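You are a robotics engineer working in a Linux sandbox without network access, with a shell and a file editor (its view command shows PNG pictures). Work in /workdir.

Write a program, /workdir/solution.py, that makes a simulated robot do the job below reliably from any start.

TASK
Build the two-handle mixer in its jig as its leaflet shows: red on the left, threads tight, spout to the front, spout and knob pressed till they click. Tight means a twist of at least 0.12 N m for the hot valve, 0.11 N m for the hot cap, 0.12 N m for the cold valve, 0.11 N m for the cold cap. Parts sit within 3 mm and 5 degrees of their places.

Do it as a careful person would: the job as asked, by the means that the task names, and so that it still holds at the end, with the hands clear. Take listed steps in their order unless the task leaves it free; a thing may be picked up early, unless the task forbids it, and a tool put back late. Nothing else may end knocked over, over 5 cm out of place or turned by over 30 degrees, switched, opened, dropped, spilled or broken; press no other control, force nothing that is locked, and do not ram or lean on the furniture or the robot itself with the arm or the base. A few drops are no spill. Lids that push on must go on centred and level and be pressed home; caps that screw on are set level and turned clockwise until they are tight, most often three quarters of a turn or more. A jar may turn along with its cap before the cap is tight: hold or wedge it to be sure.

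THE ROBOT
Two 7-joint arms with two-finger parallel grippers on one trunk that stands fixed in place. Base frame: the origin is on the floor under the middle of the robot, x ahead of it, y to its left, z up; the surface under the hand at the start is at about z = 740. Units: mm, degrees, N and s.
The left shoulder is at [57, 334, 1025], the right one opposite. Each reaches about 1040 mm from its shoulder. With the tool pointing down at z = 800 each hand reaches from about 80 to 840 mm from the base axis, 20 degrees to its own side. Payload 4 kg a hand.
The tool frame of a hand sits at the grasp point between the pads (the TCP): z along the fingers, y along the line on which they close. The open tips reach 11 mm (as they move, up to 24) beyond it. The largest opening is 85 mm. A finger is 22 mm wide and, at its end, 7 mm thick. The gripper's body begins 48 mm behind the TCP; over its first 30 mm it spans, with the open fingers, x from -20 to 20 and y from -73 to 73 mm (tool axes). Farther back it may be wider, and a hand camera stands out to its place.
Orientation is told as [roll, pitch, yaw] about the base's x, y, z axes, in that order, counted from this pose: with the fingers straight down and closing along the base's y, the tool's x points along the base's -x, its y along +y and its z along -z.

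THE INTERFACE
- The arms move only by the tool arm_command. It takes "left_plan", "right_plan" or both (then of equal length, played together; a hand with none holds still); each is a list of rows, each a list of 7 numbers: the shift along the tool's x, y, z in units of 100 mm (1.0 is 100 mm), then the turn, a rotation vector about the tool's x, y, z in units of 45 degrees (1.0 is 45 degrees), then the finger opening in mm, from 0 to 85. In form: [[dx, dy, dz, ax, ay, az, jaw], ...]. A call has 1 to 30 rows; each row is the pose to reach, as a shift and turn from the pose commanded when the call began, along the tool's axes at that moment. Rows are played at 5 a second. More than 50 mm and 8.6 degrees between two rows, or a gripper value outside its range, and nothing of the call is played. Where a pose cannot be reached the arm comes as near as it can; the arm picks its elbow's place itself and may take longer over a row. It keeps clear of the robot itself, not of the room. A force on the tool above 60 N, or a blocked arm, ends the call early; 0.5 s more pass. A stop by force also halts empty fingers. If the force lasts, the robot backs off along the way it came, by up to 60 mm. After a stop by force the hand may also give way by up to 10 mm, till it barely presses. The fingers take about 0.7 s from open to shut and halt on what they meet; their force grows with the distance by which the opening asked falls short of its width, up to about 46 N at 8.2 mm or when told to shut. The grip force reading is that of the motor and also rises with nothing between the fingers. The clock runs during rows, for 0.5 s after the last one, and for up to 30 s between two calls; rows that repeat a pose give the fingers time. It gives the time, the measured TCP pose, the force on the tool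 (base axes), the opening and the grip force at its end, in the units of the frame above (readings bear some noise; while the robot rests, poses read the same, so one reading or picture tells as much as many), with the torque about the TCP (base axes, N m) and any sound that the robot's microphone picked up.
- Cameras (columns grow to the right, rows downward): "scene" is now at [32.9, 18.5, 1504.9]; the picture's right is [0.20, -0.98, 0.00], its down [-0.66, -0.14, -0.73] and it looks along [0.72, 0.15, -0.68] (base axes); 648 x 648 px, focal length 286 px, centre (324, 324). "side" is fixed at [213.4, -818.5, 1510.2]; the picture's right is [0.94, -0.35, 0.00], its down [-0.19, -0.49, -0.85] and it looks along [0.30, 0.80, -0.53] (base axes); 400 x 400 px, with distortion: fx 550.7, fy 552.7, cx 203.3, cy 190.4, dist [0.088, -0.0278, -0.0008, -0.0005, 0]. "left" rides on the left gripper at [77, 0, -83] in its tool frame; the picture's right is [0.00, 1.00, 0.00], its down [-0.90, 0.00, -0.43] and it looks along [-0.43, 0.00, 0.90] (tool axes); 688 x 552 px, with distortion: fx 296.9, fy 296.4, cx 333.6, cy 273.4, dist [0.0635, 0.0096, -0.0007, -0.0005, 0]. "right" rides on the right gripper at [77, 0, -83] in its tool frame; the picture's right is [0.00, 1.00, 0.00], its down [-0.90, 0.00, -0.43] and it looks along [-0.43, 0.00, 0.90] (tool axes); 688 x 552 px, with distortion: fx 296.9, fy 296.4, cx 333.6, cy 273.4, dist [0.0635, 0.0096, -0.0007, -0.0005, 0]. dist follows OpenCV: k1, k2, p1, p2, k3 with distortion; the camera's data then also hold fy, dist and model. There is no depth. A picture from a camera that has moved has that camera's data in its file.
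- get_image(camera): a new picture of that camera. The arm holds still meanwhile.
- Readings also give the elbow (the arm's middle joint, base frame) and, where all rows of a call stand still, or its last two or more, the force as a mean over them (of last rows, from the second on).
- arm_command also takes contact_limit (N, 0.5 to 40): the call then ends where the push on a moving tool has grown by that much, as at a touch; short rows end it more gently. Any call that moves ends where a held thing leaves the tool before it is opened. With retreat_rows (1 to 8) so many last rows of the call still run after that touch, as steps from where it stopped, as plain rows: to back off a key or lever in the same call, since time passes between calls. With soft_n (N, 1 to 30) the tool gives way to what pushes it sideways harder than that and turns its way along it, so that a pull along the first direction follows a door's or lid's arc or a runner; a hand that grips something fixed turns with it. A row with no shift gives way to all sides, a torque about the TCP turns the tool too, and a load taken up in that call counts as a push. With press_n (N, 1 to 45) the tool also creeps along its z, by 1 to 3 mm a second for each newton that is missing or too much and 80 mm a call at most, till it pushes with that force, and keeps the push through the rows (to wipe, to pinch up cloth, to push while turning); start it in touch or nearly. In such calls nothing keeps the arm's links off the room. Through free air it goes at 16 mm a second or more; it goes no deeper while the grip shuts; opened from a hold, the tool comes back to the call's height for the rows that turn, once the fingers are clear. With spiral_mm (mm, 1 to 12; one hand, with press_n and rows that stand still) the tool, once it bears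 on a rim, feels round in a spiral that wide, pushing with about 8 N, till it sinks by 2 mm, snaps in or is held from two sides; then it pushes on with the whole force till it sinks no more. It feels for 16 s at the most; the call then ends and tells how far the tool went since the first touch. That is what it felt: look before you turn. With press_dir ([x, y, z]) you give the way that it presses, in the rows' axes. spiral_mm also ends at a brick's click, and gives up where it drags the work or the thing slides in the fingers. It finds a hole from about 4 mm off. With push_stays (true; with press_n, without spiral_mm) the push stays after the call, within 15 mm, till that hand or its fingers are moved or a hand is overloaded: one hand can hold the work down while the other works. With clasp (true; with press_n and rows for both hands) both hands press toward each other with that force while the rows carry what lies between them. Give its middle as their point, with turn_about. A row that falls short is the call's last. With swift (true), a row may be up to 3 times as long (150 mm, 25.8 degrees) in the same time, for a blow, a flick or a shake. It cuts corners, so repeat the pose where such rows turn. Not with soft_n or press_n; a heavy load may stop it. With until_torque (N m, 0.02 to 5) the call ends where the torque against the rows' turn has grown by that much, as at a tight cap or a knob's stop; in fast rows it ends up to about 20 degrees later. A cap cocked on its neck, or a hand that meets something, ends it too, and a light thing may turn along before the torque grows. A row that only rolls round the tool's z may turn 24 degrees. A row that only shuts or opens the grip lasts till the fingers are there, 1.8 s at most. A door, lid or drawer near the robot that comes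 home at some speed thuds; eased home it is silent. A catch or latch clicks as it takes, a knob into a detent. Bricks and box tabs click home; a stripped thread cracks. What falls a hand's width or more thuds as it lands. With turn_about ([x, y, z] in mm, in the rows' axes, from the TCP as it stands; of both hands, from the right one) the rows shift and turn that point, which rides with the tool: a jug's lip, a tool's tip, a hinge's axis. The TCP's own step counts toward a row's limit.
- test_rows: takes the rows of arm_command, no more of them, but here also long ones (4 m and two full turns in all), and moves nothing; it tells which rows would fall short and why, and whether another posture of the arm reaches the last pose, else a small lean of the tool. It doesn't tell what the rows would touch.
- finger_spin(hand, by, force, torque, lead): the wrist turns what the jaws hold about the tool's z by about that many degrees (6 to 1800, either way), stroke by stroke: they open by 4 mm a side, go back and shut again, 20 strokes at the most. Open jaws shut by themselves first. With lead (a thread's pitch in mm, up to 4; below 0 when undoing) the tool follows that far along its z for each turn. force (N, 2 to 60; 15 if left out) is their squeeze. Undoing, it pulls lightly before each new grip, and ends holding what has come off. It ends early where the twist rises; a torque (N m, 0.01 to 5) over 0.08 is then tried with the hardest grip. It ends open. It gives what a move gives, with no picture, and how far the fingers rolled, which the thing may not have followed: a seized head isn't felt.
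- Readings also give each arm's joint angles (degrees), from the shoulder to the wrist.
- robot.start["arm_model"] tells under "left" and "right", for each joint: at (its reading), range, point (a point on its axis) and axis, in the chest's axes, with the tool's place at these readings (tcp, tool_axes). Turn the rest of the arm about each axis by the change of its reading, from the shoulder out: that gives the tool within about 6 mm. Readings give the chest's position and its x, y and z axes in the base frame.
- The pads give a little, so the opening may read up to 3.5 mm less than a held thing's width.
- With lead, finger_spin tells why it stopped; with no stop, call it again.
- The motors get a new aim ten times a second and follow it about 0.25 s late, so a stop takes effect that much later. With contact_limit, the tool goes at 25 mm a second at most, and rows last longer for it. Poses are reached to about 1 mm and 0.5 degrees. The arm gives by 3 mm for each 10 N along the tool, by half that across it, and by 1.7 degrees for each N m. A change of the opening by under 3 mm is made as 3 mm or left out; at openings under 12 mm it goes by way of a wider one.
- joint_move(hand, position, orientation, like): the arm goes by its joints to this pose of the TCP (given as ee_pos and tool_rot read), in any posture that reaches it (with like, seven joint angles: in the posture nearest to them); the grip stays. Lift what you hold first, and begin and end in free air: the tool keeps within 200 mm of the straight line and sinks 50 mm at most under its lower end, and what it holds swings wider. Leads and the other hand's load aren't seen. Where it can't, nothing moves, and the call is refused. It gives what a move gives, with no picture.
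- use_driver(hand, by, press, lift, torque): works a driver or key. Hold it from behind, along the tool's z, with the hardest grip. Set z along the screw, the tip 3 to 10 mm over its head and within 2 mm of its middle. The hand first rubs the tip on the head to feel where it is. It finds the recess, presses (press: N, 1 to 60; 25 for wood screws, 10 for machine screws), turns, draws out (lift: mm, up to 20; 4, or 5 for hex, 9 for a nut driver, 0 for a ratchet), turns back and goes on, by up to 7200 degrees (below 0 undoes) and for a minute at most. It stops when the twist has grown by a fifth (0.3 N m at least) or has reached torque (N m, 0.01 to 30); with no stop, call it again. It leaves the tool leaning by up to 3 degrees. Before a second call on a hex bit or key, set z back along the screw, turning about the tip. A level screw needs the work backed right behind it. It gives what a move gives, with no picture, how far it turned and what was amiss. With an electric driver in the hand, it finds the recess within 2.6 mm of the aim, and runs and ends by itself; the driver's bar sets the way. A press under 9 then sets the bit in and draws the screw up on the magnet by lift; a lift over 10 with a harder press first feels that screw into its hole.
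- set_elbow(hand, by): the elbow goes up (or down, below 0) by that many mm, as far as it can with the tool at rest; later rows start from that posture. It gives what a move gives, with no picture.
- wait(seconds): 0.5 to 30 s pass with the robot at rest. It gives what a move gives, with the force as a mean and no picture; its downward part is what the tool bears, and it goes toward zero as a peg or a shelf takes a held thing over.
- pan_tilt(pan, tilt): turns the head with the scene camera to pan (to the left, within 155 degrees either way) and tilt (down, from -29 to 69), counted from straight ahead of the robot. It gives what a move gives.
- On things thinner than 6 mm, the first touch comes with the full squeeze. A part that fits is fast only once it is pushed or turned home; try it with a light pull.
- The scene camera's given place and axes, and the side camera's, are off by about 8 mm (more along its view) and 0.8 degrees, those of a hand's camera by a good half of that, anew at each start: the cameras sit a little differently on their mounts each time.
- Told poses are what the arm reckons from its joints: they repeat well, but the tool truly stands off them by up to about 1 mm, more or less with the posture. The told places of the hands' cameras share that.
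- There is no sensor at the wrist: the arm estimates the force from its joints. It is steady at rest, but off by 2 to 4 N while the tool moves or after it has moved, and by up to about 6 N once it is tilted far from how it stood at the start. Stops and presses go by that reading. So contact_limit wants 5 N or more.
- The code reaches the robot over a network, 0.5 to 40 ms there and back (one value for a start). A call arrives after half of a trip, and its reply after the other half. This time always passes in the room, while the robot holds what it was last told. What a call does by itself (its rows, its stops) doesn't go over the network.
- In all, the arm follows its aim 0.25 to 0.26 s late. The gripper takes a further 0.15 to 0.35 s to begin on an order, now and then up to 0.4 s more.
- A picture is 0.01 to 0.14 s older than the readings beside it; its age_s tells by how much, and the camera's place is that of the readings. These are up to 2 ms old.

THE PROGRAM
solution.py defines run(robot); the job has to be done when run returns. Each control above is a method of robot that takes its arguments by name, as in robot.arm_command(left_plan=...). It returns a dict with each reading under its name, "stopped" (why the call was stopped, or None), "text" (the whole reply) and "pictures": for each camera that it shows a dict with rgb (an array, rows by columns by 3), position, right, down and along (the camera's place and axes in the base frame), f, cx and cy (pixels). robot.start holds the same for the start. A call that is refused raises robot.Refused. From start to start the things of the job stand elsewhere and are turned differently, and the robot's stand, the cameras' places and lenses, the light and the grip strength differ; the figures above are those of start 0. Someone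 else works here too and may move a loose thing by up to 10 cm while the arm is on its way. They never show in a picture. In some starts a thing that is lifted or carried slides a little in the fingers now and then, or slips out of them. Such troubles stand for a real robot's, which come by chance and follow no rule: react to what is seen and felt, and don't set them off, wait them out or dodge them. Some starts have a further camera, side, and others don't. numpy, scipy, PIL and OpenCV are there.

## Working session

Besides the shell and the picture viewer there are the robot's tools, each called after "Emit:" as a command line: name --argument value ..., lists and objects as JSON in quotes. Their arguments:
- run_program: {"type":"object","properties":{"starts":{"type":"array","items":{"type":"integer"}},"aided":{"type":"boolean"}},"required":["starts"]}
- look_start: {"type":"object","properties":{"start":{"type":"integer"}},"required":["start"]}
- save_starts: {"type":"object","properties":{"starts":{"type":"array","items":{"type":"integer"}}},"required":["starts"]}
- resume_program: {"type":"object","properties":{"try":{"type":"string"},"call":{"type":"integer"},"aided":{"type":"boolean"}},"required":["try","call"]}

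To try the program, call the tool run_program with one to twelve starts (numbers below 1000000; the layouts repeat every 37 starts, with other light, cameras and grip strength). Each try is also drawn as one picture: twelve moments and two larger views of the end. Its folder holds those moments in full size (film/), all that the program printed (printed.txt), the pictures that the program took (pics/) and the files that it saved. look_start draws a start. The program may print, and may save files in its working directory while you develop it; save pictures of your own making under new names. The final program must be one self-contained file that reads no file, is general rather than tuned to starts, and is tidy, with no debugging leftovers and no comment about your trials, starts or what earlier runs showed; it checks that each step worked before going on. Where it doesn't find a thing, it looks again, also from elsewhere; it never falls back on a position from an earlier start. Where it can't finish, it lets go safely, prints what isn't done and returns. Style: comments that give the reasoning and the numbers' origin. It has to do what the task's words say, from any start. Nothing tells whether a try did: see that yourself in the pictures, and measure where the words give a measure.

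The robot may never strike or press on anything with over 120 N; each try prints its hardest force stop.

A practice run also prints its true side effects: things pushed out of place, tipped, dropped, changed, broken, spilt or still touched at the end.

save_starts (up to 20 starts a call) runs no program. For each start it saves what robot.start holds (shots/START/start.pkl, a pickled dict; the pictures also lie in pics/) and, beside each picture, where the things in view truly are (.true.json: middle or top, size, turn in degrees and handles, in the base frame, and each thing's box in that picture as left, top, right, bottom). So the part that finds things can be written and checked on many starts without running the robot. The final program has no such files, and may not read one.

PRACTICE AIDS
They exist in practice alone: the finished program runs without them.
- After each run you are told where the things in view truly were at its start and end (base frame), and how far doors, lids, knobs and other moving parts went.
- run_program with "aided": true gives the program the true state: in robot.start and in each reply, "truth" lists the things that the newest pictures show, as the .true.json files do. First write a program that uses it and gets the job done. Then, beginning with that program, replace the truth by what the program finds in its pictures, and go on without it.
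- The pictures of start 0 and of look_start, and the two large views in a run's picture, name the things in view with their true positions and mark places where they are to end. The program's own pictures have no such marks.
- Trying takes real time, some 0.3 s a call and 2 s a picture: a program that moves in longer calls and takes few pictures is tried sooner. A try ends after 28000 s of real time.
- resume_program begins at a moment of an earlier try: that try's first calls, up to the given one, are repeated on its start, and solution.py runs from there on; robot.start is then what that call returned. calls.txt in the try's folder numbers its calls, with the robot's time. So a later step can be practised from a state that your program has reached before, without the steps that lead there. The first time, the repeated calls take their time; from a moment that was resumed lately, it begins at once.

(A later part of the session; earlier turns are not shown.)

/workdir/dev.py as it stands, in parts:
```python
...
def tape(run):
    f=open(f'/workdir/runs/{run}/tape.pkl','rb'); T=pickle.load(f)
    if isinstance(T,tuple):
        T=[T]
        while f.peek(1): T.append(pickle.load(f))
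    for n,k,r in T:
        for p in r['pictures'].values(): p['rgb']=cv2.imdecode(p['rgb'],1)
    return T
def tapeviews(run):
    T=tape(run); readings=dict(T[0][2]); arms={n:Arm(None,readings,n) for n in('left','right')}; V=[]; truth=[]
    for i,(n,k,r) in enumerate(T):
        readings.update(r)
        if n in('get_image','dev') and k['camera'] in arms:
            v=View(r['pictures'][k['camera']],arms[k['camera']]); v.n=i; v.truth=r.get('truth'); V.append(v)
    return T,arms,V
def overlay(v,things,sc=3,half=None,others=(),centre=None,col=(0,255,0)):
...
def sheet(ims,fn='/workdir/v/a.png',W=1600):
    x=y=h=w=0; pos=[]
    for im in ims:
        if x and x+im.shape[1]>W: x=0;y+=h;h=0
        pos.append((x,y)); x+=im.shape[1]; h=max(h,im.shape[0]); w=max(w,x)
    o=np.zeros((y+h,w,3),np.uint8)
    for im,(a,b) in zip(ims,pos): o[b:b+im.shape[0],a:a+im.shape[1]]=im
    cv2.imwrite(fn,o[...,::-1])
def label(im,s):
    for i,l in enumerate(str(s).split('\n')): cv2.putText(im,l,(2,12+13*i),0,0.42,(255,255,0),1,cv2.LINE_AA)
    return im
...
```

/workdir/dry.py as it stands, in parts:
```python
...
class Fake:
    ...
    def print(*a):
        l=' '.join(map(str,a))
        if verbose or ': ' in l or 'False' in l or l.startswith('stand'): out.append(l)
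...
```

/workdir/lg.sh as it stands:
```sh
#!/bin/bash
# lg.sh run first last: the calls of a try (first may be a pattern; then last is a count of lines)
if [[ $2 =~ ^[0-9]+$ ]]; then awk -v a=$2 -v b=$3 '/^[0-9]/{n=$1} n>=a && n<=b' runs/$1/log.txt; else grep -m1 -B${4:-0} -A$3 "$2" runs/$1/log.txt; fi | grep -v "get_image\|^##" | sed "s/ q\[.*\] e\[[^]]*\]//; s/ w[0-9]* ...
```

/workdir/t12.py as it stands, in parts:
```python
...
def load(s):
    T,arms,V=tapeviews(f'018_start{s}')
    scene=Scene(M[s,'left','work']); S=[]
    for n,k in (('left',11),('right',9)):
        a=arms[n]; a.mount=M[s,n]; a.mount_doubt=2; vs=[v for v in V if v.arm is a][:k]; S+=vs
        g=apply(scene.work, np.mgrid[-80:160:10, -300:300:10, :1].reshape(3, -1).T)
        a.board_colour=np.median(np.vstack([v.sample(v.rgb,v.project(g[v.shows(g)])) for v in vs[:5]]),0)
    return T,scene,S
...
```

```bash
cd /workdir && grep "^#" runs/021_start3/log.txt | grep -v "^##" | grep -A100 "plan rod" | cut -c3-130 | head -100
```

```text
plan rod True right 1.6 [780.3 -99.6 798.9] 1 lean 16 15
  before 0.61 [-0.1  0.1  0.2]
  in hand [20.6 22.1] 0 [ 0.3  0.  -0.1] [-0.  -0.3 -0. ]
  lower 0.8
measure rod -2.1 0.45 off [0.1 1.6] yaw -0.3 [650.4  50.8]
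plan knob True right 3.4 [ 680.4 -209.5  760.1] 0 lean 20 20
  before 0.71 [-0.  -0.1  0.1]
  in hand [56.6 56.6] 0 [-0.1  0.   0. ] [-0.   0.3  0. ]
  lower 6.3
  spiral 6.2 [1.4 0.5 6.2]
  in hand [49.8 49.8] 0 [ 0. -0. -0.] [ 0.  -0.1  0. ]
  lower 6.0
  spiral 6.1 [1.1 0.3 6.1]
knob: the knob won't go in
  lower 0.0
plan knob True right 3.4 [ 680.1 -210.   760.3] 0 lean 20 20
  before 0.71 [0. 0. 0.]
  in hand [51. 49.] 0 [-0. -0. -1.] [0. 0. 0.]
  lower 5.7
  spiral 5.8 [2.3 0.4 5.8]
  in hand [45.4 45.4] 0 [-0.   0.  -0.2] [-0. -0. -0.]
  lower 5.7
  spiral 5.6 [2.4 1.2 5.6]
knob: the knob won't go in
  lower 0.4
plan knob True right 3.4 [ 681.2 -209.8  760.1] 1 lean 20 20
  before 0.74 [-0. -0.  0.]
  in hand [43.3 43.3] 0 [-0.  -0.  -0.1] [0.  0.1 0. ]
  lower 6.5
  spiral 6.2 [2.2 1.6 6.2]
  in hand [43.4 43.4] 0 [-0.   0.  -0.1] [-0.   0.1 -0. ]
  lower 6.3
  spiral 6.4 [3.4 1.5 6.4]
knob: the knob won't go in
  lower -0.3
plan knob True right 3.4 [ 680.5 -209.8  760.3] 0 lean 20 20
  before 0.68 [ 0.  -0.1  0.1]
  in hand [48.3 48.3] 0 [-0.   0.  -0.4] [-0.   0.1 -0. ]
  lower 6.7
  spiral 6.6 [1.2 1.3 6.6]
  in hand [53.5 53.5] 0 [0.  0.  0.2] [-0.  -0.1 -0. ]
  lower 6.9
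  spiral 6.8 [1.5 1.8 6.8]
knob: the knob won't go in
  lower -0.5
plan knob True right 3.5 [ 680.7 -210.8  759.9] 1 lean 20 20
  before 0.65 [-0.  0. -0.]
  in hand [53.8 53.8] 0 [-0.  -0.   0.6] [0.  0.2 0. ]
  lower 7.2
  spiral 6.9 [1.8 2.2 6.9]
  in hand [48. 48.] 0 [-0.   0.  -0.4] [-0.   0.2  0. ]
  lower 6.5
  spiral 6.7 [0.8 2.  6.7]
knob: the knob won't go in
  lower -0.7
plan knob True right 3.4 [ 680.2 -210.6  760.3] 0 lean 20 20
  before 0.71 [ 0.  -0.1  0.1]
  in hand [46.3 46.3] 0 [-0.   0.  -0.2] [-0.   0.1  0. ]
  lower 6.6
  spiral 6.8 [2.5 0.8 6.8]
  in hand [59.4 59.4] 0 [-0.   0.  -0.4] [-0.   0.1 -0. ]
  lower 6.3
  spiral 6.2 [1.8 1.8 6.2]
knob: the knob won't go in
  lower -0.2
plan knob True right 3.4 [ 680.2 -211.   759.9] 0 lean 20 20
  before 0.73 [ 0.1 -0.1  0.1]
  in hand [45.7 45.7] 0 [-0.1  0.  -0.4] [-0.   0.3  0. ]
  lower 6.1
  spiral 6.1 [1.6 0.5 6.1]
  in hand [50.6 50.6] 0 [0.  0.  0.6] [-0.  -0.1 -0. ]
  lower 6.9
  spiral 6.7 [3.1 1.8 6.7]
knob: the knob won't go in
  lower -0.6
plan knob True right 3.5 [ 679.5 -211.9  760. ] 1 lean 20 20
  before 0.68 [0. 0. 0.]
  in hand [47.9 47.9] 0 [-0.  -0.   0.5] [ 0.   0.2 -0. ]
  lower 7.2
  spiral 6.8 [2.7 2.6 6.8]
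  in hand [44.3 44.3] 0 [ 0.  -0.   0.1] [0. 0. 0.]
  lower 0.1
measure knob 2.7 0.62 off [0.2 3.8] yaw 0.0 [650.4  50.4]
  press 15 [-0.4  0.7 14.8] [ 0.   0.5 -0.8] False
  press 25 [ 0.   1.2 24.1] [ 0.1 -0.3 -1.4] False
  press 33 [ 0.1  1.7 32.3] [-0.2  0.5 -1.7] True
measure knob -0.3 0.81 off [ 1.  -0.3] yaw 0.3 [650.7  50.7]
plan ring True left 5.5 [754.6 341.4 758.6] 1 lean 6 5
  before 0.8 [ 0.2  0.2 -0.1]
  in hand [71.3 71.3] 0 [ 0.1 -0.  -0. ] [-0.  -0.5  0. ]
  lower -2.2
measure ring -1.0 0.53 off [-0. -0.] yaw -0.0 [650.8  50.8]
plan spout True left 3.6 [788.8 236.3 830.9] 4 lean 40 40
  before 0.67 [0.  0.1 0.1]
  in hand [69.3 69.3] 0 [-0.3  0.  -0.4] [-0.   0.1  0.1]
  lower -2.0
measure spout 0.4 0.62 off [-38.   21.4] yaw 150.8 [650.9  50.6]
spout left -29 5
  press 15 [-1.   2.8 14.9] [-0.5  0.3 -0.5] False
  press 25 [-0.4  3.3 25.2] [-0.2  0.3 -0.8] False
```

```bash
cd /workdir && cat dev.py | head -60; cat > t29.py <<'E'
import sys,pickle
f=open(f'runs/{sys.argv[1]}/tape.pkl','rb'); n=0
a,b=int(sys.argv[2]),int(sys.argv[3])
while n<=b:
    try: name,kw,r=pickle.load(f)
    except EOFError: break
    if n>=a and r.get('pictures') and 'truth' in r:
        print(n,kw.get('camera'),[(t['name'][:9],t.get('centre',t.get('top')),t.get('yaw'),t.get('tilt')) for t in r['truth'] if any(k in t['name'] for k in sys.argv[4:])])
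    n+=1
E
./lg.sh 021_start3 "plan rod" 75
```

```text
import pickle,glob,json,sys,time
for f in sorted(glob.glob('/workdir/src/[a-h]_*.py')): exec(compile(open(f).read(),f,'exec'))
np.set_printoptions(precision=2,suppress=True,linewidth=170,legacy='1.25')
def tape(run):
    f=open(f'/workdir/runs/{run}/tape.pkl','rb'); T=pickle.load(f)
    if isinstance(T,tuple):
        T=[T]
        while f.peek(1): T.append(pickle.load(f))
    for n,k,r in T:
        for p in r['pictures'].values(): p['rgb']=cv2.imdecode(p['rgb'],1)
    return T
def tapeviews(run):
    T=tape(run); readings=dict(T[0][2]); arms={n:Arm(None,readings,n) for n in('left','right')}; V=[]; truth=[]
    for i,(n,k,r) in enumerate(T):
        readings.update(r)
        if n in('get_image','dev') and k['camera'] in arms:
            v=View(r['pictures'][k['camera']],arms[k['camera']]); v.n=i; v.truth=r.get('truth'); V.append(v)
    return T,arms,V
def overlay(v,things,sc=3,half=None,others=(),centre=None,col=(0,255,0)):
    c=v.project(things[0].centre if centre is None else centre)
    if half is None: half=int(things[0].shape.radius*297/np.linalg.norm(things[0].centre-v.camera[:3,3])*1.15)+6
    if sc>20: sc=sc/(2*half)
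    M=np.array([[-sc,0,sc*(c[0]+half)],[0,-sc,sc*(c[1]+half)]]); n=int(round(2*half*sc))
    im=cv2.warpAffine(v.rgb,M,(n,n),flags=cv2.INTER_CUBIC)
    for t in things:
        P,uv,nr,L=v.outline(t,[o for o in others if o.tag is not t.tag])
        for q in uv@M[:,:2].T+M[:,2]: cv2.circle(im,(int(q[0]*16),int(q[1]*16)),10,col,-1,cv2.LINE_AA,4)
    return im
def full(v,things=(),col=(0,255,0)):
    im=v.rgb.copy()
    for t in things:
        for q in v.outline(t)[1]: cv2.circle(im,(int(q[0]*16),int(q[1]*16)),4,col,-1,cv2.LINE_AA,4)
    return np.ascontiguousarray(im[::-1,::-1])
def sheet(ims,fn='/workdir/v/a.png',W=1600):
    x=y=h=w=0; pos=[]
    for im in ims:
        if x and x+im.shape[1]>W: x=0;y+=h;h=0
        pos.append((x,y)); x+=im.shape[1]; h=max(h,im.shape[0]); w=max(w,x)
    o=np.zeros((y+h,w,3),np.uint8)
    for im,(a,b) in zip(ims,pos): o[b:b+im.shape[0],a:a+im.shape[1]]=im
    cv2.imwrite(fn,o[...,::-1])
def label(im,s):
    for i,l in enumerate(str(s).split('\n')): cv2.putText(im,l,(2,12+13*i),0,0.42,(255,255,0),1,cv2.LINE_AA)
    return im
def half(im,f=0.5): return cv2.resize(im,None,fx=f,fy=f,interpolation=cv2.INTER_AREA)
NAMES={'bell shroud':'shroud','cross handle':'handle','spout ring':'ring','waste rod':'rod','rod knob':'knob','swan spout':'spout','hot valve':'hot valve','cold valve':'cold valve','hot cap':'hot cap','cold cap':'cold cap'}
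def alltruth(T):
    out=[]
    for n,k,r in T:
        for t in r.get('truth') or []:
            if t['name'] in NAMES and not any(o['name']==t['name'] and np.linalg.norm(np.subtract(o['centre'],t['centre']))<20 for o in out): out.append(t)
    return out
def near(V,c,n=4,dmax=450):
    vs=[v for v in V if v.shows(np.array([c],float),20).all() and np.linalg.norm(v.camera[:3,3]-c)<dmax]
    return sorted(vs,key=lambda v:np.linalg.norm(v.camera[:3,3]-c))[:n]
def fit_truth(t,V,others):
    kind=NAMES[t['name']]; sh=SHAPES[kind]; c=np.array(t['centre']); vs=near(V,c)
    if kind=='spout': P=[shifted(*c)@shifted(0,-46,-84)@turned(Z,90)@turned(Y,3)]
    elif t['tilt']<4: P=[shifted(*c)@turned(Z,t['yaw']+d)@shifted(*-sh.centre) for d in (0,30)]
    else: P=[shifted(*c)@turned(Z,a)@turned(Y,t['tilt'])@turned(Z,b)@shifted(*-sh.centre) for a in range(0,360,12) for b in ((0,30) if 'valve' in kind else (0,))]
# plan rod True right 1.6 [780.3 -99.6 798.9] 1 lean 16 15
431 R c14 [765.5,-105.5,890.1] [0.1,15.5,-156.4] F[-2.7,-0.2,-0.2] T-0.29 g20.5 
# before 0.61 [-0.1 0.1 0.2]
433 R c1 [770.4,-102.7,873.0] [0.2,15.6,-156.3] F[-0.3,-0.2,0.0] T-0.38 g20.5 
434 R c3 feel [775.3,-101.1,851.2] [0.2,15.5,-156.3] F[-1.4,-1.9,1.9] T-0.27 g20.5 
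435 R c1 [775.3,-100.9,851.6] [0.2,15.6,-156.3] F[-1.3,-1.8,2.2] T-0.26 g10.0 
436 R c3 [775.3,-101.3,886.7] [0.2,15.5,-156.3] F[-1.0,-0.7,1.1] T-0.28 g10.0 
437 R c7 [680.9,47.4,923.3] [0.2,15.1,-139.8] F[0.3,-1.4,1.3] T0.06 g10.0 
# in hand [20.6 22.1] 0 [ 0.3 0. -0.1] [-0. -0.3 -0. ]
439 R c1 [681.1,47.8,918.7] [-0.1,15.2,-139.9] F[-1.7,-1.3,1.2] T0.05 g10.0 
440 R c4 feel [681.3,47.3,890.4] [-0.1,15.3,-140.0] F[-1.5,0.3,4.5] T-0.04 g10.0 
# lower 0.8
441 R c1 [681.3,47.2,890.4] [-0.1,15.2,-139.9] F[-0.6,0.8,0.7] T-0.03 g34.0 
443 R c3 [673.5,40.6,926.4] [-0.1,15.2,-140.0] F[-0.4,-1.1,1.3] T-0.16 g34.0 
444 R c15 [340.2,-428.9,992.1] [0.1,0.0,179.9] F[-0.3,-0.8,-0.2] T0.01 g34.0 
445 L c13 [674.1,89.1,921.2] [2.3,24.9,111.4] F[1.6,0.3,0.3] T0.01 g85.2 
447 L c5 [649.6,34.2,920.6] [-24.9,-2.4,111.3] F[1.0,1.1,0.3] T0.2 g85.2 
# measure rod -2.1 0.45 off [0.1 1.6] yaw -0.3 [650.4 50.8]
449 L c13 [340.5,428.8,989.5] [0.1,-0.1,180.0] F[0.0,1.7,1.1] T0.13 g85.2 
450 R c12 [679.4,-210.0,818.0] [0.1,-0.1,101.6] F[-0.7,-2.1,0.2] T-0.17 g85.2 
452 R c23 [679.1,-210.4,818.0] [0.0,-0.1,-78.7] F[-0.3,-2.9,0.4] T0.04 g85.2 
# plan knob True right 3.4 [ 680.4 -209.5 760.1] 0 lean 20 20
454 R c4 [679.2,-224.0,816.7] [0.1,19.4,-90.8] F[-1.8,-2.1,2.2] T-0.28 g24.8 
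# before 0.71 [-0. -0.1 0.1]
456 R c1 [680.3,-218.6,799.9] [0.1,19.9,-90.7] F[-2.7,-1.0,2.2] T-0.24 g24.8 
457 R c3 feel [679.8,-209.8,779.1] [0.0,19.9,-90.7] F[0.7,-1.4,1.3] T-0.11 g24.8 
458 R c1 [680.0,-210.2,779.6] [0.1,19.9,-90.4] F[0.9,-1.0,1.5] T-0.22 g14.8 
459 R c3 [680.4,-210.3,815.0] [0.1,19.9,-90.4] F[-1.8,0.8,-0.2] T-0.45 g14.8 
460 R c12 [683.8,49.8,923.1] [0.2,19.9,-99.8] F[-1.0,-0.4,2.4] T-0.12 g14.8 
# in hand [56.6 56.6] 0 [-0.1 0. 0. ] [-0. 0.3 0. ]
462 R c1 [683.5,54.1,919.9] [0.3,19.9,-99.8] F[-1.4,-0.4,2.7] T-0.27 g14.8 
463 R c2 feel [684.8,54.5,913.3] [0.5,20.0,-99.8] F[-1.5,-0.3,1.1] T-0.21 g14.8 ['row 2 : touch
464 R c1 feel [684.1,55.0,913.2] [0.2,19.7,-99.9] F[-0.9,-0.2,1.9] T-0.1 g14.8 ['row 1 : touch
# lower 6.3
465 R c6 {'press_n': 12,'spiral_mm': 4} [685.5,54.8,913.0] [0.6,19.8,-100.9] F[-1.3,-0.9,8.4] T-0.21 g14.8 ['the right tool went since the first touch: [1.1,-0.1,-0.1]']
466 R c1 [685.6,54.9,913.0] [0.2,19.8,-100.1] F[-1.3,-1.1,6.7] T-0.2 g14.8 
467 R c1 feel [685.8,54.8,913.1] [0.0,19.7,-100.1] F[-0.8,-0.8,3.5] T-0.23 g14.8 ['row 1 : touch
# spiral 6.2 [1.4 0.5 6.2]
468 R c1 [684.7,54.9,923.0] [0.0,19.6,-100.1] F[-1.2,-0.1,0.6] T-0.35 g14.8 
469 R c1 [683.5,50.1,923.8] [0.0,19.7,-100.1] F[-1.6,0.9,1.5] T-0.32 g14.8 
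# in hand [49.8 49.8] 0 [ 0. -0. -0.] [ 0. -0.1 0. ]
471 R c1 [685.1,53.7,919.7] [0.1,19.7,-99.6] F[0.9,0.3,2.2] T-0.04 g14.8 
472 R c2 feel [685.6,53.7,913.2] [0.1,19.7,-99.6] F[0.1,-0.5,3.0] T-0.23 g14.8 ['row 2 : touch
473 R c1 feel [685.0,54.8,912.9] [0.4,20.2,-100.1] F[0.5,-1.3,9.1] T-0.13 g14.8 
# lower 6.0
474 R c6 {'press_n': 12,'spiral_mm': 4} [685.5,54.8,912.8] [0.4,20.1,-100.1] F[-0.4,-1.3,8.1] T-0.25 g14.8 ['the right tool went since the first touch: [0.6,0.1,0.0]']
475 R c1 [686.0,54.8,912.8] [0.3,19.9,-100.1] F[-1.0,-1.4,5.3] T-0.32 g14.8 
476 R c1 feel [685.8,54.4,913.0] [0.1,20.1,-100.2] F[-0.1,-0.1,3.0] T-0.28 g14.8 ['row 1 : touch
# spiral 6.1 [1.1 0.3 6.1]
477 R c1 [684.9,54.7,922.5] [0.1,20.1,-100.2] F[-0.8,-1.0,0.5] T0.04 g14.8 
# knob: the knob won't go in
478 R c3 [685.2,54.6,943.6] [0.1,20.1,-100.2] F[-0.2,-2.8,-0.3] T-0.18 g14.8 
479 R c11 [679.7,-211.0,815.4] [-0.3,19.9,-90.4] F[-1.4,-0.1,2.2] T-0.02 g14.8 
480 R c4 feel [680.0,-210.6,779.2] [0.3,19.9,-90.3] F[-0.6,-1.6,4.9] T-0.07 g14.8 
# lower 0.0
481 R c1 [680.0,-210.6,779.2] [0.3,19.9,-90.3] F[-0.4,-1.5,4.0] T-0.08 g38.8 
482 R c3 [679.9,-224.3,816.7] [0.3,19.9,-90.3] F[-1.9,-1.2,0.5] T-0.37 g38.8 
483 R c30 [622.1,-316.8,897.0] [4.4,-39.5,54.6] F[1.0,0.7,1.5] T-0.12 g85.2 
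485 R c11 [680.3,-210.1,939.7] [0.3,0.3,101.4] F[0.0,0.3,1.6] T-0.21 g85.2 
487 R c26 [617.0,-158.6,922.5] [16.7,-19.0,-81.3] F[-1.4,-0.7,1.2] T-0.01 g85.2 
489 R c26 [680.1,-210.0,817.3] [0.1,-0.1,101.2] F[0.4,-0.1,2.3] T-0.19 g85.2 
491 R c23 [679.7,-210.0,816.9] [-0.2,0.0,-78.6] F[-0.1,-0.6,-0.2] T-0.11 g85.2 
```

```bash
cd /workdir && sed -n 60,90p dev.py; python t29.py 021_start3 444 700 rod "tap body" | grep "waste" | cut -c1-210 | awk 'NR<14 || NR%3==0' | head -24; cat > t30.py <<'E'
from dev import *
T,arms,V=tapeviews('021_start3')
ims=[]
for v in V:
    if v.n in (446,448,461,470):
        c=np.array([684.4,53,884.])
        ims.append(label(overlay(v,[],sc=390,half=50,centre=c),v.n))
sheet(ims)
E
python t30.py
```

```text
    else: P=[shifted(*c)@turned(Z,a)@turned(Y,t['tilt'])@turned(Z,b)@shifted(*-sh.centre) for a in range(0,360,12) for b in ((0,30) if 'valve' in kind else (0,))]
    P=sorted(P,key=lambda p:-agreement(Thing(kind,p),vs[:2]))[:4] if len(P)>4 else P
    F=[refine(Thing(kind,p),vs,others) for p in P]
    return max(F,key=lambda f:agreement(f,vs,others)),vs
def calibrated(run):
    """The tape, arms with fitted mounts, the views by call number, and a scene."""
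    import os
    T,arms,V=tapeviews(run); fn=f'/workdir/v/cal_{run}.pkl'
    sv=next(r['pictures']['scene'] for n,k,r in T if n=='get_image' and k['camera']=='scene')
    if os.path.exists(fn):
        work,m=pickle.load(open(fn,'rb')); scene=Scene(work)
        for n,a in arms.items(): a.mount,a.board_colour=m[n]; a.mount_doubt=2.0
    else:
        scene=Scene(find_board(View(sv)))
        for n,a in arms.items(): calibrate(a,scene,[v for v in V if v.arm is a and v.n<50][:11 if n=='left' else 9])
        pickle.dump((scene.work,{n:(a.mount,a.board_colour) for n,a in arms.items()}),open(fn,'wb'))
    scene.keep_out=[]
    return T,arms,{v.n:v for v in V},scene
446 left [('waste rod', [684.0, 50.0, 837.0], -74.0, 1), ('rod knob', [680.0, -210.0, 760.0], -90.0, 0), ('tap body', [657.0, 50.0, 793.0], -90.0, 0)]
448 left [('waste rod', [684.0, 50.0, 837.0], -74.0, 1), ('rod knob', [680.0, -210.0, 760.0], -90.0, 0), ('tap body', [657.0, 50.0, 793.0], -90.0, 0)]
451 right [('waste rod', [684.0, 50.0, 837.0], -74.0, 1), ('rod knob', [680.0, -210.0, 760.0], -90.0, 0), ('tap body', [657.0, 50.0, 793.0], -90.0, 0)]
453 right [('waste rod', [684.0, 50.0, 837.0], -74.0, 1), ('rod knob', [680.0, -210.0, 760.0], -90.0, 0), ('tap body', [657.0, 50.0, 793.0], -90.0, 0)]
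455 right [('waste rod', [684.0, 50.0, 837.0], -74.0, 1), ('rod knob', [680.0, -210.0, 760.0], -90.0, 0), ('tap body', [657.0, 50.0, 793.0], -90.0, 0)]
461 right [('waste rod', [684.0, 50.0, 836.0], -74.0, 0), ('rod knob', [684.0, 50.0, 904.0], -99.0, 0), ('tap body', [657.0, 50.0, 793.0], -90.0, 0)]
470 right [('waste rod', [684.0, 50.0, 836.0], -73.0, 0), ('rod knob', [684.0, 51.0, 905.0], -100.0, 1), ('tap body', [657.0, 50.0, 793.0], -90.0, 0)]
484 right [('waste rod', [684.0, 50.0, 836.0], -70.0, 0), ('rod knob', [680.0, -210.0, 760.0], -90.0, 0), ('tap body', [657.0, 50.0, 793.0], -90.0, 0)]
486 right [('waste rod', [684.0, 50.0, 836.0], -70.0, 0), ('rod knob', [680.0, -210.0, 760.0], -90.0, 0), ('tap body', [657.0, 50.0, 793.0], -90.0, 0)]
488 right [('waste rod', [684.0, 50.0, 836.0], -70.0, 0), ('rod knob', [680.0, -210.0, 760.0], -90.0, 0), ('tap body', [657.0, 50.0, 793.0], -90.0, 0)]
490 right [('waste rod', [684.0, 50.0, 836.0], -70.0, 0), ('rod knob', [680.0, -210.0, 760.0], -90.0, 0), ('tap body', [657.0, 50.0, 793.0], -90.0, 0)]
492 right [('waste rod', [684.0, 50.0, 836.0], -70.0, 0), ('rod knob', [680.0, -210.0, 760.0], -90.0, 0), ('tap body', [657.0, 50.0, 793.0], -90.0, 0)]
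494 right [('waste rod', [684.0, 50.0, 836.0], -70.0, 0), ('rod knob', [680.0, -210.0, 760.0], -90.0, 0), ('tap body', [657.0, 50.0, 793.0], -90.0, 0)]
508 right [('waste rod', [685.0, 50.0, 837.0], -67.0, 2), ('rod knob', [684.0, 51.0, 905.0], -98.0, 1), ('tap body', [657.0, 50.0, 793.0], -90.0, 0)]
530 right [('waste rod', [686.0, 50.0, 837.0], -60.0, 2), ('rod knob', [681.0, -210.0, 760.0], -89.0, 0), ('tap body', [657.0, 50.0, 793.0], -90.0, 0)]
536 right [('waste rod', [686.0, 50.0, 837.0], -60.0, 2), ('rod knob', [681.0, -210.0, 760.0], -89.0, 0), ('tap body', [657.0, 50.0, 793.0], -90.0, 0)]
569 right [('waste rod', [686.0, 50.0, 837.0], -51.0, 2), ('rod knob', [681.0, -210.0, 760.0], -90.0, 0), ('tap body', [657.0, 50.0, 793.0], -90.0, 0)]
575 right [('waste rod', [686.0, 50.0, 837.0], -51.0, 2), ('rod knob', [681.0, -210.0, 760.0], -90.0, 0), ('tap body', [657.0, 50.0, 793.0], -90.0, 0)]
585 right [('waste rod', [686.0, 50.0, 837.0], -51.0, 2), ('rod knob', [685.0, 50.0, 904.0], -99.0, 1), ('tap body', [657.0, 50.0, 793.0], -90.0, 0)]
610 right [('waste rod', [686.0, 51.0, 837.0], -47.0, 2), ('rod knob', [681.0, -211.0, 760.0], -89.0, 0), ('tap body', [657.0, 50.0, 793.0], -90.0, 0)]
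616 right [('waste rod', [686.0, 51.0, 837.0], -47.0, 2), ('rod knob', [681.0, -211.0, 760.0], -89.0, 0), ('tap body', [657.0, 50.0, 793.0], -90.0, 0)]
634 right [('waste rod', [684.0, 51.0, 837.0], -41.0, 1), ('rod knob', [684.0, 50.0, 904.0], -99.0, 1), ('tap body', [657.0, 50.0, 793.0], -90.0, 0)]
652 right [('waste rod', [685.0, 51.0, 837.0], -35.0, 2), ('rod knob', [680.0, -211.0, 760.0], -89.0, 0), ('tap body', [657.0, 50.0, 793.0], -90.0, 0)]
658 right [('waste rod', [685.0, 51.0, 837.0], -35.0, 2), ('rod knob', [680.0, -211.0, 760.0], -89.0, 0), ('tap body', [657.0, 50.0, 793.0], -90.0, 0)]
```

View /workdir/v/a.png

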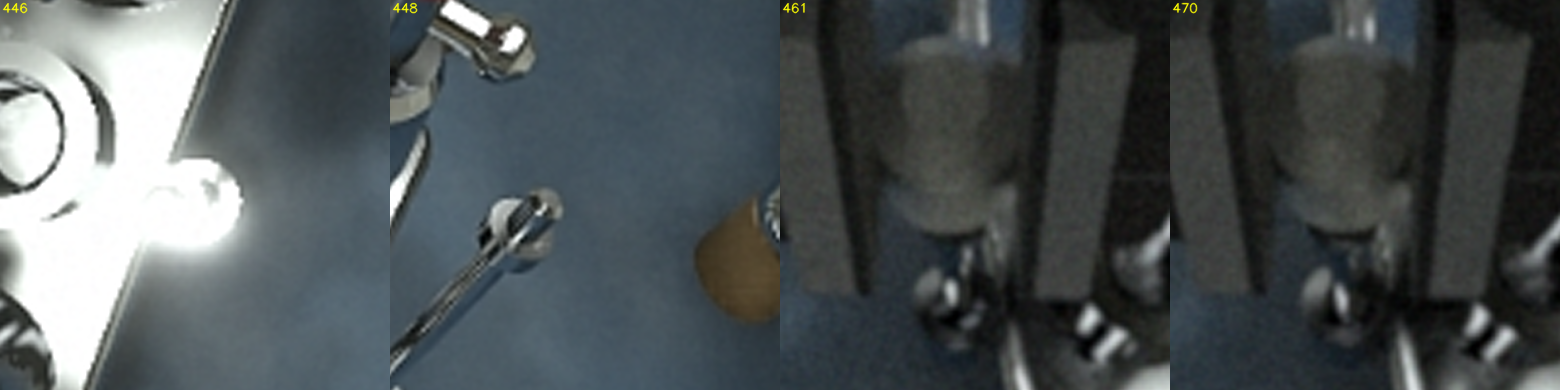

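```bash
cd /workdir && ./lg.sh 021_start32 "plan rod" 75 | cut -c1-150
```

```text
# plan rod True right 1.5 [ 830.2 -150.3 799.1] 0 lean 20 20
456 R c1 [811.2,-154.8,888.8] [-0.5,20.1,-167.9] F[1.5,0.0,3.3] T0.03 g20.0 
# before 0.71 [ 0. 0.1 -0. ]
458 R c1 [816.8,-153.1,871.8] [-0.4,20.2,-167.8] F[0.2,0.1,1.3] T0.08 g20.0 
459 R c3 feel [824.1,-151.5,850.8] [-0.4,20.3,-167.8] F[-1.2,-1.7,0.9] T0.17 g20.0 
460 R c1 [824.0,-151.5,851.3] [-0.4,20.3,-167.9] F[-1.1,-1.3,0.6] T0.13 g9.5 
461 R c3 [824.3,-151.3,885.7] [-0.4,20.2,-167.8] F[2.0,-0.1,-0.1] T0.1 g9.5 
462 R c8 [730.0,-4.8,922.9] [0.4,20.2,-129.7] F[0.4,-2.2,2.6] T0.12 g9.5 
# in hand [26.8 26.1] 0 [ 0.4 0. -0.3] [-0. -0.5 -0. ]
464 R c1 [731.3,-5.2,918.1] [0.3,20.1,-129.7] F[-1.2,1.3,3.0] T-0.02 g9.5 
465 R c4 feel [731.9,-5.1,890.3] [-0.1,19.9,-129.8] F[-0.6,-1.0,4.3] T0.13 g9.5 
# lower 1.0
466 R c1 [730.9,-5.1,887.4] [-0.1,19.9,-129.8] F[-2.8,-0.5,1.9] T0.01 g34.5 
468 R c3 [722.4,-16.1,923.9] [-0.1,19.8,-129.9] F[-0.2,0.5,0.6] T0.03 g34.5 
469 R c13 [698.7,14.9,921.4] [2.2,24.9,161.7] F[1.8,-1.3,2.6] T0.14 g85.2 
471 R c17 [699.4,14.5,921.0] [16.6,-18.8,-66.2] F[0.9,-0.8,0.6] T0.0 g85.2 
# measure rod 1.5 0.54 off [0.9 0.5] yaw -0.3 [700.4 -0.4]
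473 R c30 [743.7,-278.5,887.5] [-0.3,-0.1,94.9] F[0.6,0.3,2.7] T0.03 g85.2 
474 R c2 [743.1,-277.6,814.9] [0.0,-0.1,94.5] F[-0.6,-1.4,2.1] T0.1 g85.2 
476 R c23 [743.2,-278.7,814.3] [0.1,-0.3,-85.2] F[-0.5,0.7,0.8] T0.15 g85.2 
# plan knob True right 6.0 [ 744.9 -279.7 757.6] 92 lean 52 40
478 R c30 [727.8,-315.1,814.4] [-19.3,-43.6,91.3] F[-0.9,2.5,-0.2] T-0.22 g24.5 
479 R c4 [726.4,-318.3,799.8] [-0.1,-51.6,64.5] F[-0.4,0.6,1.1] T-0.2 g24.5 
# before 0.54 [-0. 0.1 -0.7]
481 R c1 [732.6,-305.2,787.8] [0.3,-50.9,64.2] F[-1.2,0.5,-0.5] T-0.16 g24.5 
482 R c3 feel [739.7,-289.6,773.8] [0.3,-50.9,64.2] F[-1.6,0.9,0.4] T-0.22 g24.5 
483 R c1 [739.7,-289.7,774.1] [0.3,-50.9,64.2] F[-1.4,0.9,0.8] T-0.23 g14.8 
484 R c3 [740.1,-289.4,809.3] [0.2,-50.9,64.2] F[-1.2,-0.5,-0.6] T-0.1 g14.8 
485 R c25 [718.6,-7.1,915.5] [0.0,40.2,-160.3] F[-0.3,-0.5,2.2] T-0.02 g14.8 
# in hand [50.4 58.7] 1 [-0. 0. -3.] [-0. 0.3 0. ]
487 R c1 [720.8,-4.8,915.0] [0.0,39.6,-159.9] F[-0.7,-1.3,1.5] T-0.01 g14.8 
488 R c2 feel [720.9,-5.0,904.5] [-0.1,40.4,-160.0] F[0.6,-0.8,2.3] T-0.08 g14.8 ['row 2 : touch
489 R c1 feel [721.0,-5.1,904.5] [0.2,39.7,-159.8] F[1.0,-1.5,8.2] T0.0 g14.8 
# lower 2.8
490 R c1 [720.9,-5.2,904.6] [0.2,39.4,-159.7] F[0.4,-2.0,4.3] T0.01 g14.8 
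491 R c1 [720.6,-5.2,904.6] [0.2,39.3,-159.7] F[0.7,-1.8,-0.1] T0.02 g38.8 ['heard: thud']
492 R c3 [696.2,-14.3,931.3] [0.2,39.4,-159.7] F[0.4,-0.5,0.6] T0.08 g38.8 
# measure knob 0.0 0.08 off [-2.6 -2.6] yaw 0.2 [700.4 -1. ]
494 R c14 [722.3,-8.4,943.4] [-14.5,0.1,116.4] F[-0.1,-0.1,0.0] T0.09 g85.2 
496 R c12 [722.2,-8.0,943.2] [0.0,14.6,-153.6] F[0.0,0.0,1.2] T0.08 g85.2 
# measure knob 2.0 0.14 off [-0.1 0.5] yaw -0.3 [700.6 -0.3]
# knob: the knob isn't on its seat
498 R c1 [721.9,-7.6,942.7] [0.0,14.6,-153.8] F[-0.3,-0.7,1.5] T0.1 g85.2 
499 R c4 [712.5,-11.5,981.3] [0.0,14.7,-153.7] F[0.3,0.0,1.5] T0.07 g85.2 
500 R c14 [339.9,-430.0,989.4] [-0.2,0.2,-179.9] F[0.2,0.0,1.1] T0.08 g85.2 
501 L c17 [690.2,20.7,933.2] [-15.0,-0.1,63.5] F[-1.2,-0.2,0.9] T0.36 g85.2 
503 L c5 [622.2,-48.6,895.5] [-28.3,-29.5,71.4] F[-1.9,1.4,0.2] T-0.15 g85.2 
505 L c29 [715.4,77.3,921.3] [16.6,-18.9,-119.2] F[0.4,-0.7,-0.2] T0.34 g85.2 
# knob: the hands can't get at the knob
507 L c1 [715.4,77.4,921.8] [16.7,-18.8,-119.4] F[0.2,-0.3,-0.1] T0.36 g85.2 
508 L c4 [711.3,95.0,958.5] [16.7,-18.7,-119.4] F[-0.1,1.0,0.8] T0.41 g85.2 
# knob: the hands can't get at the knob
509 L c1 [711.7,94.1,958.1] [16.7,-18.8,-119.4] F[-0.2,0.8,0.9] T0.42 g85.2 
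510 L c4 [707.6,110.9,994.4] [16.7,-18.7,-119.4] F[0.7,-0.2,0.8] T0.27 g85.2 
# knob: the hands can't get at the knob
511 L c1 [707.5,110.7,994.1] [16.7,-18.8,-119.4] F[0.6,-0.1,1.0] T0.27 g85.2 
512 L c4 [703.7,127.4,1031.2] [16.7,-18.7,-119.4] F[1.1,0.9,0.4] T0.21 g85.2 
# knob: the hands can't get at the knob
513 L c1 [703.7,127.4,1030.7] [16.7,-18.8,-119.4] F[1.0,0.8,0.6] T0.26 g85.2 
514 L c4 [699.4,143.6,1067.7] [16.8,-18.7,-119.4] F[0.4,-0.7,0.7] T0.32 g85.2 
# knob: the hands can't get at the knob
```

```bash
cd /workdir && for r in 021_start3 021_start5 021_start6 021_start9 021_start14 021_start20 021_start11 020_start7 020_start13 020_start26 020_start1; do awk -v r=$r '/^[0-9]/{t=substr($2,2); if ($0 ~ /spiral_mm/) {n=split($0,a,"\\[.the "); printf "%s %s dt=%.1f %s\n", r,$1,t-p,substr(a[n],1,130)}; p=t} /^# plan/{k=$3" "$4} /^#   spiral/{print "      ",k,$0}' runs/$r/log.txt | head -8; done
```

```text
021_start3 227 dt=17.2 right tool went since the first touch: [0.9,0.2,-4.6]']
       cold handle #   spiral 9.6 [0.8 0.2 9.6]
021_start3 236 dt=17.2 right tool went since the first touch: [-1.0,1.2,-3.3]']
       cold handle #   spiral 10.0 [ 0.2  1.3 10. ]
021_start3 465 dt=17.2 right tool went since the first touch: [1.1,-0.1,-0.1]']
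       knob True #   spiral 6.2 [1.4 0.5 6.2]
021_start3 474 dt=16.8 right tool went since the first touch: [0.6,0.1,0.0]']
       knob True #   spiral 6.1 [1.1 0.3 6.1]
021_start5 485 dt=17.1 right tool went since the first touch: [0.7,0.6,-0.1]']
       knob True #   spiral 8.5 [1.6 2.6 8.5]
021_start6 63 dt=17.5 right tool went since the first touch: [-0.6,1.6,-0.6]']
       hot valve #   spiral 0.2 [-1.9  2.3  0.2]
021_start9 181 dt=17.1 left tool went since the first touch: [0.1,-0.1,0.0]','hardest press of base,trunk or arm so far: 70 N']
       hot shroud #   spiral 25.2 [-0.4 -1.8 25.2]
021_start14 236 dt=17.1 left tool went since the first touch: [-0.3,0.8,-1.1]']
       hot handle #   spiral 8.7 [0.2 0.1 8.7]
021_start14 245 dt=17.1 left tool went since the first touch: [1.0,-0.4,-1.3]']
       hot handle #   spiral 7.0 [ 1.8 -0.7  7. ]
021_start20 272 dt=17.2 right tool went since the first touch: [0.8,1.1,-1.7]']
       cold handle #   spiral 6.1 [0.9 1.  6.1]
021_start11 436 dt=7.7 left tool went since the first touch: [0.1,0.6,-11.2]','stopped in row 6 (left hand): it sank and bears again,or is held from two 
       ring True #   spiral -2.2 [ 1.   1.2 -4.9]
020_start13 255 dt=11.2 right tool went since the first touch: [-0.5,0.2,-3.4]','stopped in row 6 (right hand): it sank and bears again,or is held from tw
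       cold handle #   spiral 1.1 [-0.4  0.4  1.1]
020_start13 330 dt=9.0 right tool went since the first touch: [1.0,0.1,-4.2]','stopped in row 6 (right hand): it sank and bears again,or is held from two
       cold cap #   spiral -0.4 [ 0.3  0.6 -0.4]
020_start26 294 dt=17.2 right tool went since the first touch: [-1.0,0.1,-4.8]']
       cold cap #   spiral -1.0 [-1.3  0.1 -1. ]
020_start1 239 dt=8.7 right tool went since the first touch: [0.7,0.1,0.1]','stopped in row 6 (right hand): it sank and bears again,or is held from two 
       cold handle #   spiral 0.7 [ 0.8 -0.2  0.7]
020_start1 355 dt=17.3 right tool went since the first touch: [-0.3,1.8,-2.5]']
       rod True #   spiral 17.4 [ 0.2  2.8 17.4]
020_start1 364 dt=18.8 right tool went since the first touch: [-0.6,-0.6,-1.8]']
       rod True #   spiral -9.8 [ -1.7  -1.6 -14.8]
```

```bash
cd /workdir && ./lg.sh 021_start3 221 262 | cut -c1-150; ./lg.sh 021_start14 231 252 | cut -c1-150;  ./lg.sh 021_start20 268 280 | cut -c1-150
```

```text
221 R c3 [687.5,-81.0,812.6] [-0.9,15.2,-130.7] F[0.5,-1.5,0.0] T-0.2 g32.5 
222 R c8 [645.9,-3.8,914.2] [-0.1,15.0,-134.8] F[-1.1,-1.1,0.8] T-0.05 g32.5 
# in hand [15. 17.2] 1 [ 1.7 0. -4.1] [-0. -2.9 0. ]
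224 R c1 [646.3,-5.3,910.6] [-0.1,15.0,-134.8] F[-0.7,0.1,0.6] T-0.05 g32.5 
225 R c4 feel [645.5,-4.8,890.8] [-0.2,15.0,-134.8] F[-1.1,-0.3,0.3] T-0.14 g32.5 ['row 4 : touch
226 R c2 feel [645.3,-4.6,889.9] [-0.2,15.0,-135.0] F[-0.6,0.4,2.3] T-0.11 g32.0 ['row 2 : touch
# lower 14.4
227 R c6 {'press_n': 12,'spiral_mm': 4} [646.3,-4.5,885.1] [-0.8,11.8,-134.7] F[2.1,5.3,7.0] T-0.11 g32.0 ['the right tool went since the first touch:
228 R c1 [646.3,-4.5,885.1] [-0.9,11.8,-134.7] F[2.1,5.7,2.6] T-0.12 g32.0 
229 R c2 feel [646.6,-4.5,885.1] [-1.0,11.6,-134.7] F[-2.3,-0.3,0.5] T-0.16 g32.0 ['row 2 : touch
# spiral 9.6 [0.8 0.2 9.6]
230 R c3 [646.3,-4.9,914.4] [-1.0,11.8,-134.7] F[-0.3,-0.8,-0.8] T-0.17 g32.0 
231 R c1 [646.1,-4.6,914.3] [0.0,15.3,-134.9] F[-0.9,-0.1,-0.9] T-0.11 g32.0 
# in hand [15.1 16.2] 0 [0.1 0. 0.1] [-0. -0.7 0. ]
233 R c1 [645.1,-5.4,909.6] [-0.1,15.1,-134.9] F[-1.1,-1.6,-0.1] T0.0 g32.0 
234 R c4 feel [645.2,-4.9,889.3] [-0.1,15.0,-134.9] F[0.5,-1.2,2.1] T0.2 g32.0 ['row 4 : touch
235 R c2 feel [645.2,-4.9,889.3] [-0.1,15.0,-134.9] F[1.2,-1.1,2.1] T0.2 g32.0 ['row 2 : touch
# lower 13.8
236 R c6 {'press_n': 12,'spiral_mm': 4} [644.1,-3.9,886.2] [1.2,12.7,-133.2] F[3.6,-4.0,9.0] T0.06 g32.0 ['the right tool went since the first touch: 
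237 R c2 [644.4,-3.8,886.1] [1.1,12.5,-133.2] F[3.4,-4.2,3.8] T0.01 g32.0 
238 R c2 feel [645.7,-3.8,885.5] [0.9,12.2,-133.3] F[1.6,0.9,0.3] T0.0 g32.0 ['row 2 : touch
# spiral 10.0 [ 0.2 1.3 10. ]
239 R c3 [644.8,-3.4,914.8] [1.0,12.3,-133.2] F[-1.8,0.2,-1.2] T-0.31 g32.0 
# cold handle: the cold handle won't go in
240 R c3 [644.3,-3.6,934.9] [1.0,12.4,-133.2] F[-1.2,-0.8,-0.1] T-0.16 g32.0 
241 R c7 [687.6,-80.6,813.8] [-0.9,15.6,-130.9] F[-0.2,-0.2,0.2] T-0.22 g32.0 
242 R c4 feel [687.3,-80.5,779.1] [-0.9,15.5,-130.9] F[-0.8,-1.1,3.2] T-0.09 g32.0 
# lower 0.9
243 R c1 [687.2,-80.5,777.0] [-0.9,15.5,-130.4] F[-0.8,-0.5,0.4] T-0.34 g59.2 
244 R c3 [680.7,-89.6,816.9] [-0.7,15.7,-130.5] F[-1.2,-1.4,1.0] T-0.29 g59.2 
245 R c16 [645.0,-95.0,933.3] [-15.2,-0.1,112.5] F[-0.5,1.0,0.9] T-0.18 g85.2 
247 R c5 [653.4,-192.5,895.2] [-28.5,-29.4,120.0] F[2.2,0.4,-0.2] T0.18 g85.2 
249 R c29 [619.7,-38.3,922.2] [16.6,-19.0,-70.3] F[-0.4,-2.2,-0.6] T0.19 g85.2 
251 R c28 [680.1,-66.7,834.4] [0.0,-0.1,113.3] F[-1.8,-0.7,1.0] T-0.11 g85.2 
253 R c21 [680.8,-67.3,833.9] [0.2,0.0,-111.6] F[-2.5,-2.2,2.6] T-0.06 g85.2 
# plan cold handle True right 3.4 [680.7 -67.2 760.1] 0 lean 5 5
255 R c18 [676.9,-64.8,817.8] [-0.3,4.5,147.8] F[-1.4,-1.9,1.4] T-0.1 g48.0 
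# before 0.49 [-0.1 -0.1 -0.1]
257 R c1 [679.2,-65.4,801.2] [0.3,4.4,147.8] F[-2.3,-2.0,1.6] T0.17 g48.0 
258 R c3 feel [679.2,-66.8,777.4] [0.4,4.4,147.9] F[-1.0,-1.1,2.4] T0.16 g48.0 
259 R c1 [678.9,-66.5,778.1] [0.4,4.3,147.9] F[-1.4,-1.3,2.3] T0.02 g32.0 
260 R c3 [679.0,-66.4,811.1] [0.4,4.3,147.9] F[-1.6,-0.9,0.2] T-0.07 g32.0 
261 R c16 [648.5,-2.4,912.0] [0.0,4.8,-135.2] F[-1.3,-1.3,-0.4] T0.04 g32.0 
# in hand [44.4 44.4] 0 [-0.2 -0. 1. ] [ 0. 1.6 -0. ]
231 L c10 [697.5,52.1,912.7] [0.0,5.2,134.8] F[0.8,1.3,-0.5] T-0.15 g32.0 
# in hand [34.3 34.3] 0 [ 0. -0. 2.] [0. 0.1 0. ]
233 L c1 [697.6,53.5,908.8] [0.0,5.1,134.8] F[0.1,1.0,-0.5] T-0.14 g32.0 
234 L c4 feel [697.9,52.6,884.3] [0.1,5.1,134.8] F[1.7,-0.5,0.8] T0.01 g32.0 ['row 4 : touch
235 L c2 feel [697.9,52.6,884.2] [0.1,5.1,135.4] F[1.9,-0.7,0.7] T0.05 g32.0 ['row 2 : touch
# lower 10.0
236 L c6 {'press_n': 12,'spiral_mm': 4} [697.6,53.4,882.9] [0.4,6.0,134.1] F[-0.5,-4.1,6.7] T-0.08 g32.0 ['the left tool went since the first touch: [
237 L c1 [697.7,53.4,883.0] [0.4,5.7,134.1] F[-1.2,-3.7,2.4] T-0.06 g32.0 
238 L c2 feel [697.7,53.4,882.9] [0.6,5.8,134.1] F[0.8,-1.1,0.6] T-0.04 g32.0 ['row 2 : touch
# spiral 8.7 [0.2 0.1 8.7]
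239 L c3 [697.3,53.2,913.0] [0.4,5.9,134.1] F[0.2,0.8,-1.0] T0.04 g32.0 
240 L c1 [697.1,53.3,913.2] [-0.3,5.1,135.0] F[0.3,0.9,-0.8] T0.03 g32.0 
# in hand [31.1 31.9] 0 [-0. 0. 1.8] [ 0. 0.4 -0. ]
242 L c1 [697.9,53.2,908.8] [-0.3,5.2,135.0] F[-0.1,0.6,-0.9] T0.08 g32.0 
243 L c4 feel [698.1,52.9,883.3] [0.1,4.8,135.0] F[-0.1,-0.8,0.9] T0.0 g32.0 ['row 4 : touch
244 L c2 feel [698.1,53.1,883.0] [0.3,4.9,134.9] F[0.9,-0.4,0.8] T0.01 g32.0 ['row 2 : touch
# lower 8.8
245 L c6 {'press_n': 12,'spiral_mm': 4} [698.8,52.8,881.7] [0.6,4.1,134.3] F[-10.9,9.7,7.9] T-0.19 g32.0 ['the left tool went since the first touch: [
246 L c2 [698.9,52.7,881.7] [0.6,3.8,134.2] F[-11.5,9.3,4.4] T-0.19 g32.0 
247 L c1 [699.6,52.3,881.9] [0.8,3.6,134.3] F[-11.5,10.0,1.4] T-0.2 g32.0 
248 L c1 feel [699.2,52.6,881.2] [0.8,3.6,134.3] F[-0.2,0.8,-0.7] T-0.07 g32.0 ['row 1 : touch
# spiral 7.0 [ 1.8 -0.7 7. ]
249 L c1 [700.2,53.3,880.3] [0.8,3.6,134.3] F[0.5,0.0,-0.1] T-0.15 g65.2 
250 L c3 [698.6,54.6,920.5] [0.8,3.6,134.3] F[0.4,-0.8,-0.3] T0.06 g65.2 
# measure hot handle 0.2 0.52 off [-0. -0.] yaw 2.3 [699. 0.8]
252 L c14 [339.7,429.7,989.2] [0.2,0.3,-179.9] F[0.9,-0.6,-0.4] T0.13 g65.2 
# in hand [38. 38.] 0 [-0.1 -0. 1.5] [ 0. 0.6 -0. ]
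269 R c1 [696.0,-52.7,909.6] [0.0,10.0,-135.0] F[1.1,-0.4,-0.4] T-0.09 g32.4 
270 R c4 feel [696.3,-52.6,883.2] [0.0,9.9,-135.1] F[0.6,-0.7,0.6] T0.16 g32.1 ['row 4 : touch
271 R c2 feel [696.3,-52.6,883.1] [0.0,9.8,-134.6] F[0.5,-0.5,0.5] T0.12 g32.1 ['row 2 : touch
# lower 8.1
272 R c6 {'press_n': 12,'spiral_mm': 4} [697.1,-51.4,881.3] [0.2,9.5,-136.2] F[0.8,-5.2,6.1] T0.13 g32.1 ['the right tool went since the first touch: 
273 R c1 [697.1,-51.4,881.3] [0.2,9.5,-135.9] F[0.6,-5.0,3.4] T0.11 g32.1 
274 R c1 feel [697.2,-51.3,881.1] [0.2,9.4,-135.9] F[1.9,-1.4,1.0] T0.12 g32.1 ['row 1 : touch
# spiral 6.1 [0.9 1. 6.1]
275 R c1 [697.1,-51.4,881.0] [0.1,9.3,-135.9] F[0.7,-0.8,0.3] T0.05 g65.1 
276 R c3 [691.7,-55.7,920.1] [0.1,9.3,-135.9] F[1.3,-0.5,-0.2] T-0.02 g65.1 
# measure cold handle -1.1 0.51 off [-0. 0.] yaw -2.9 [699. 1.6]
278 R c13 [339.6,-429.8,988.9] [-0.3,0.2,179.9] F[2.0,-0.1,1.3] T-0.02 g65.1 
279 L c13 [541.5,258.6,807.1] [0.4,0.1,80.8] F[-0.8,0.7,-0.6] T0.12 g85.3 
```

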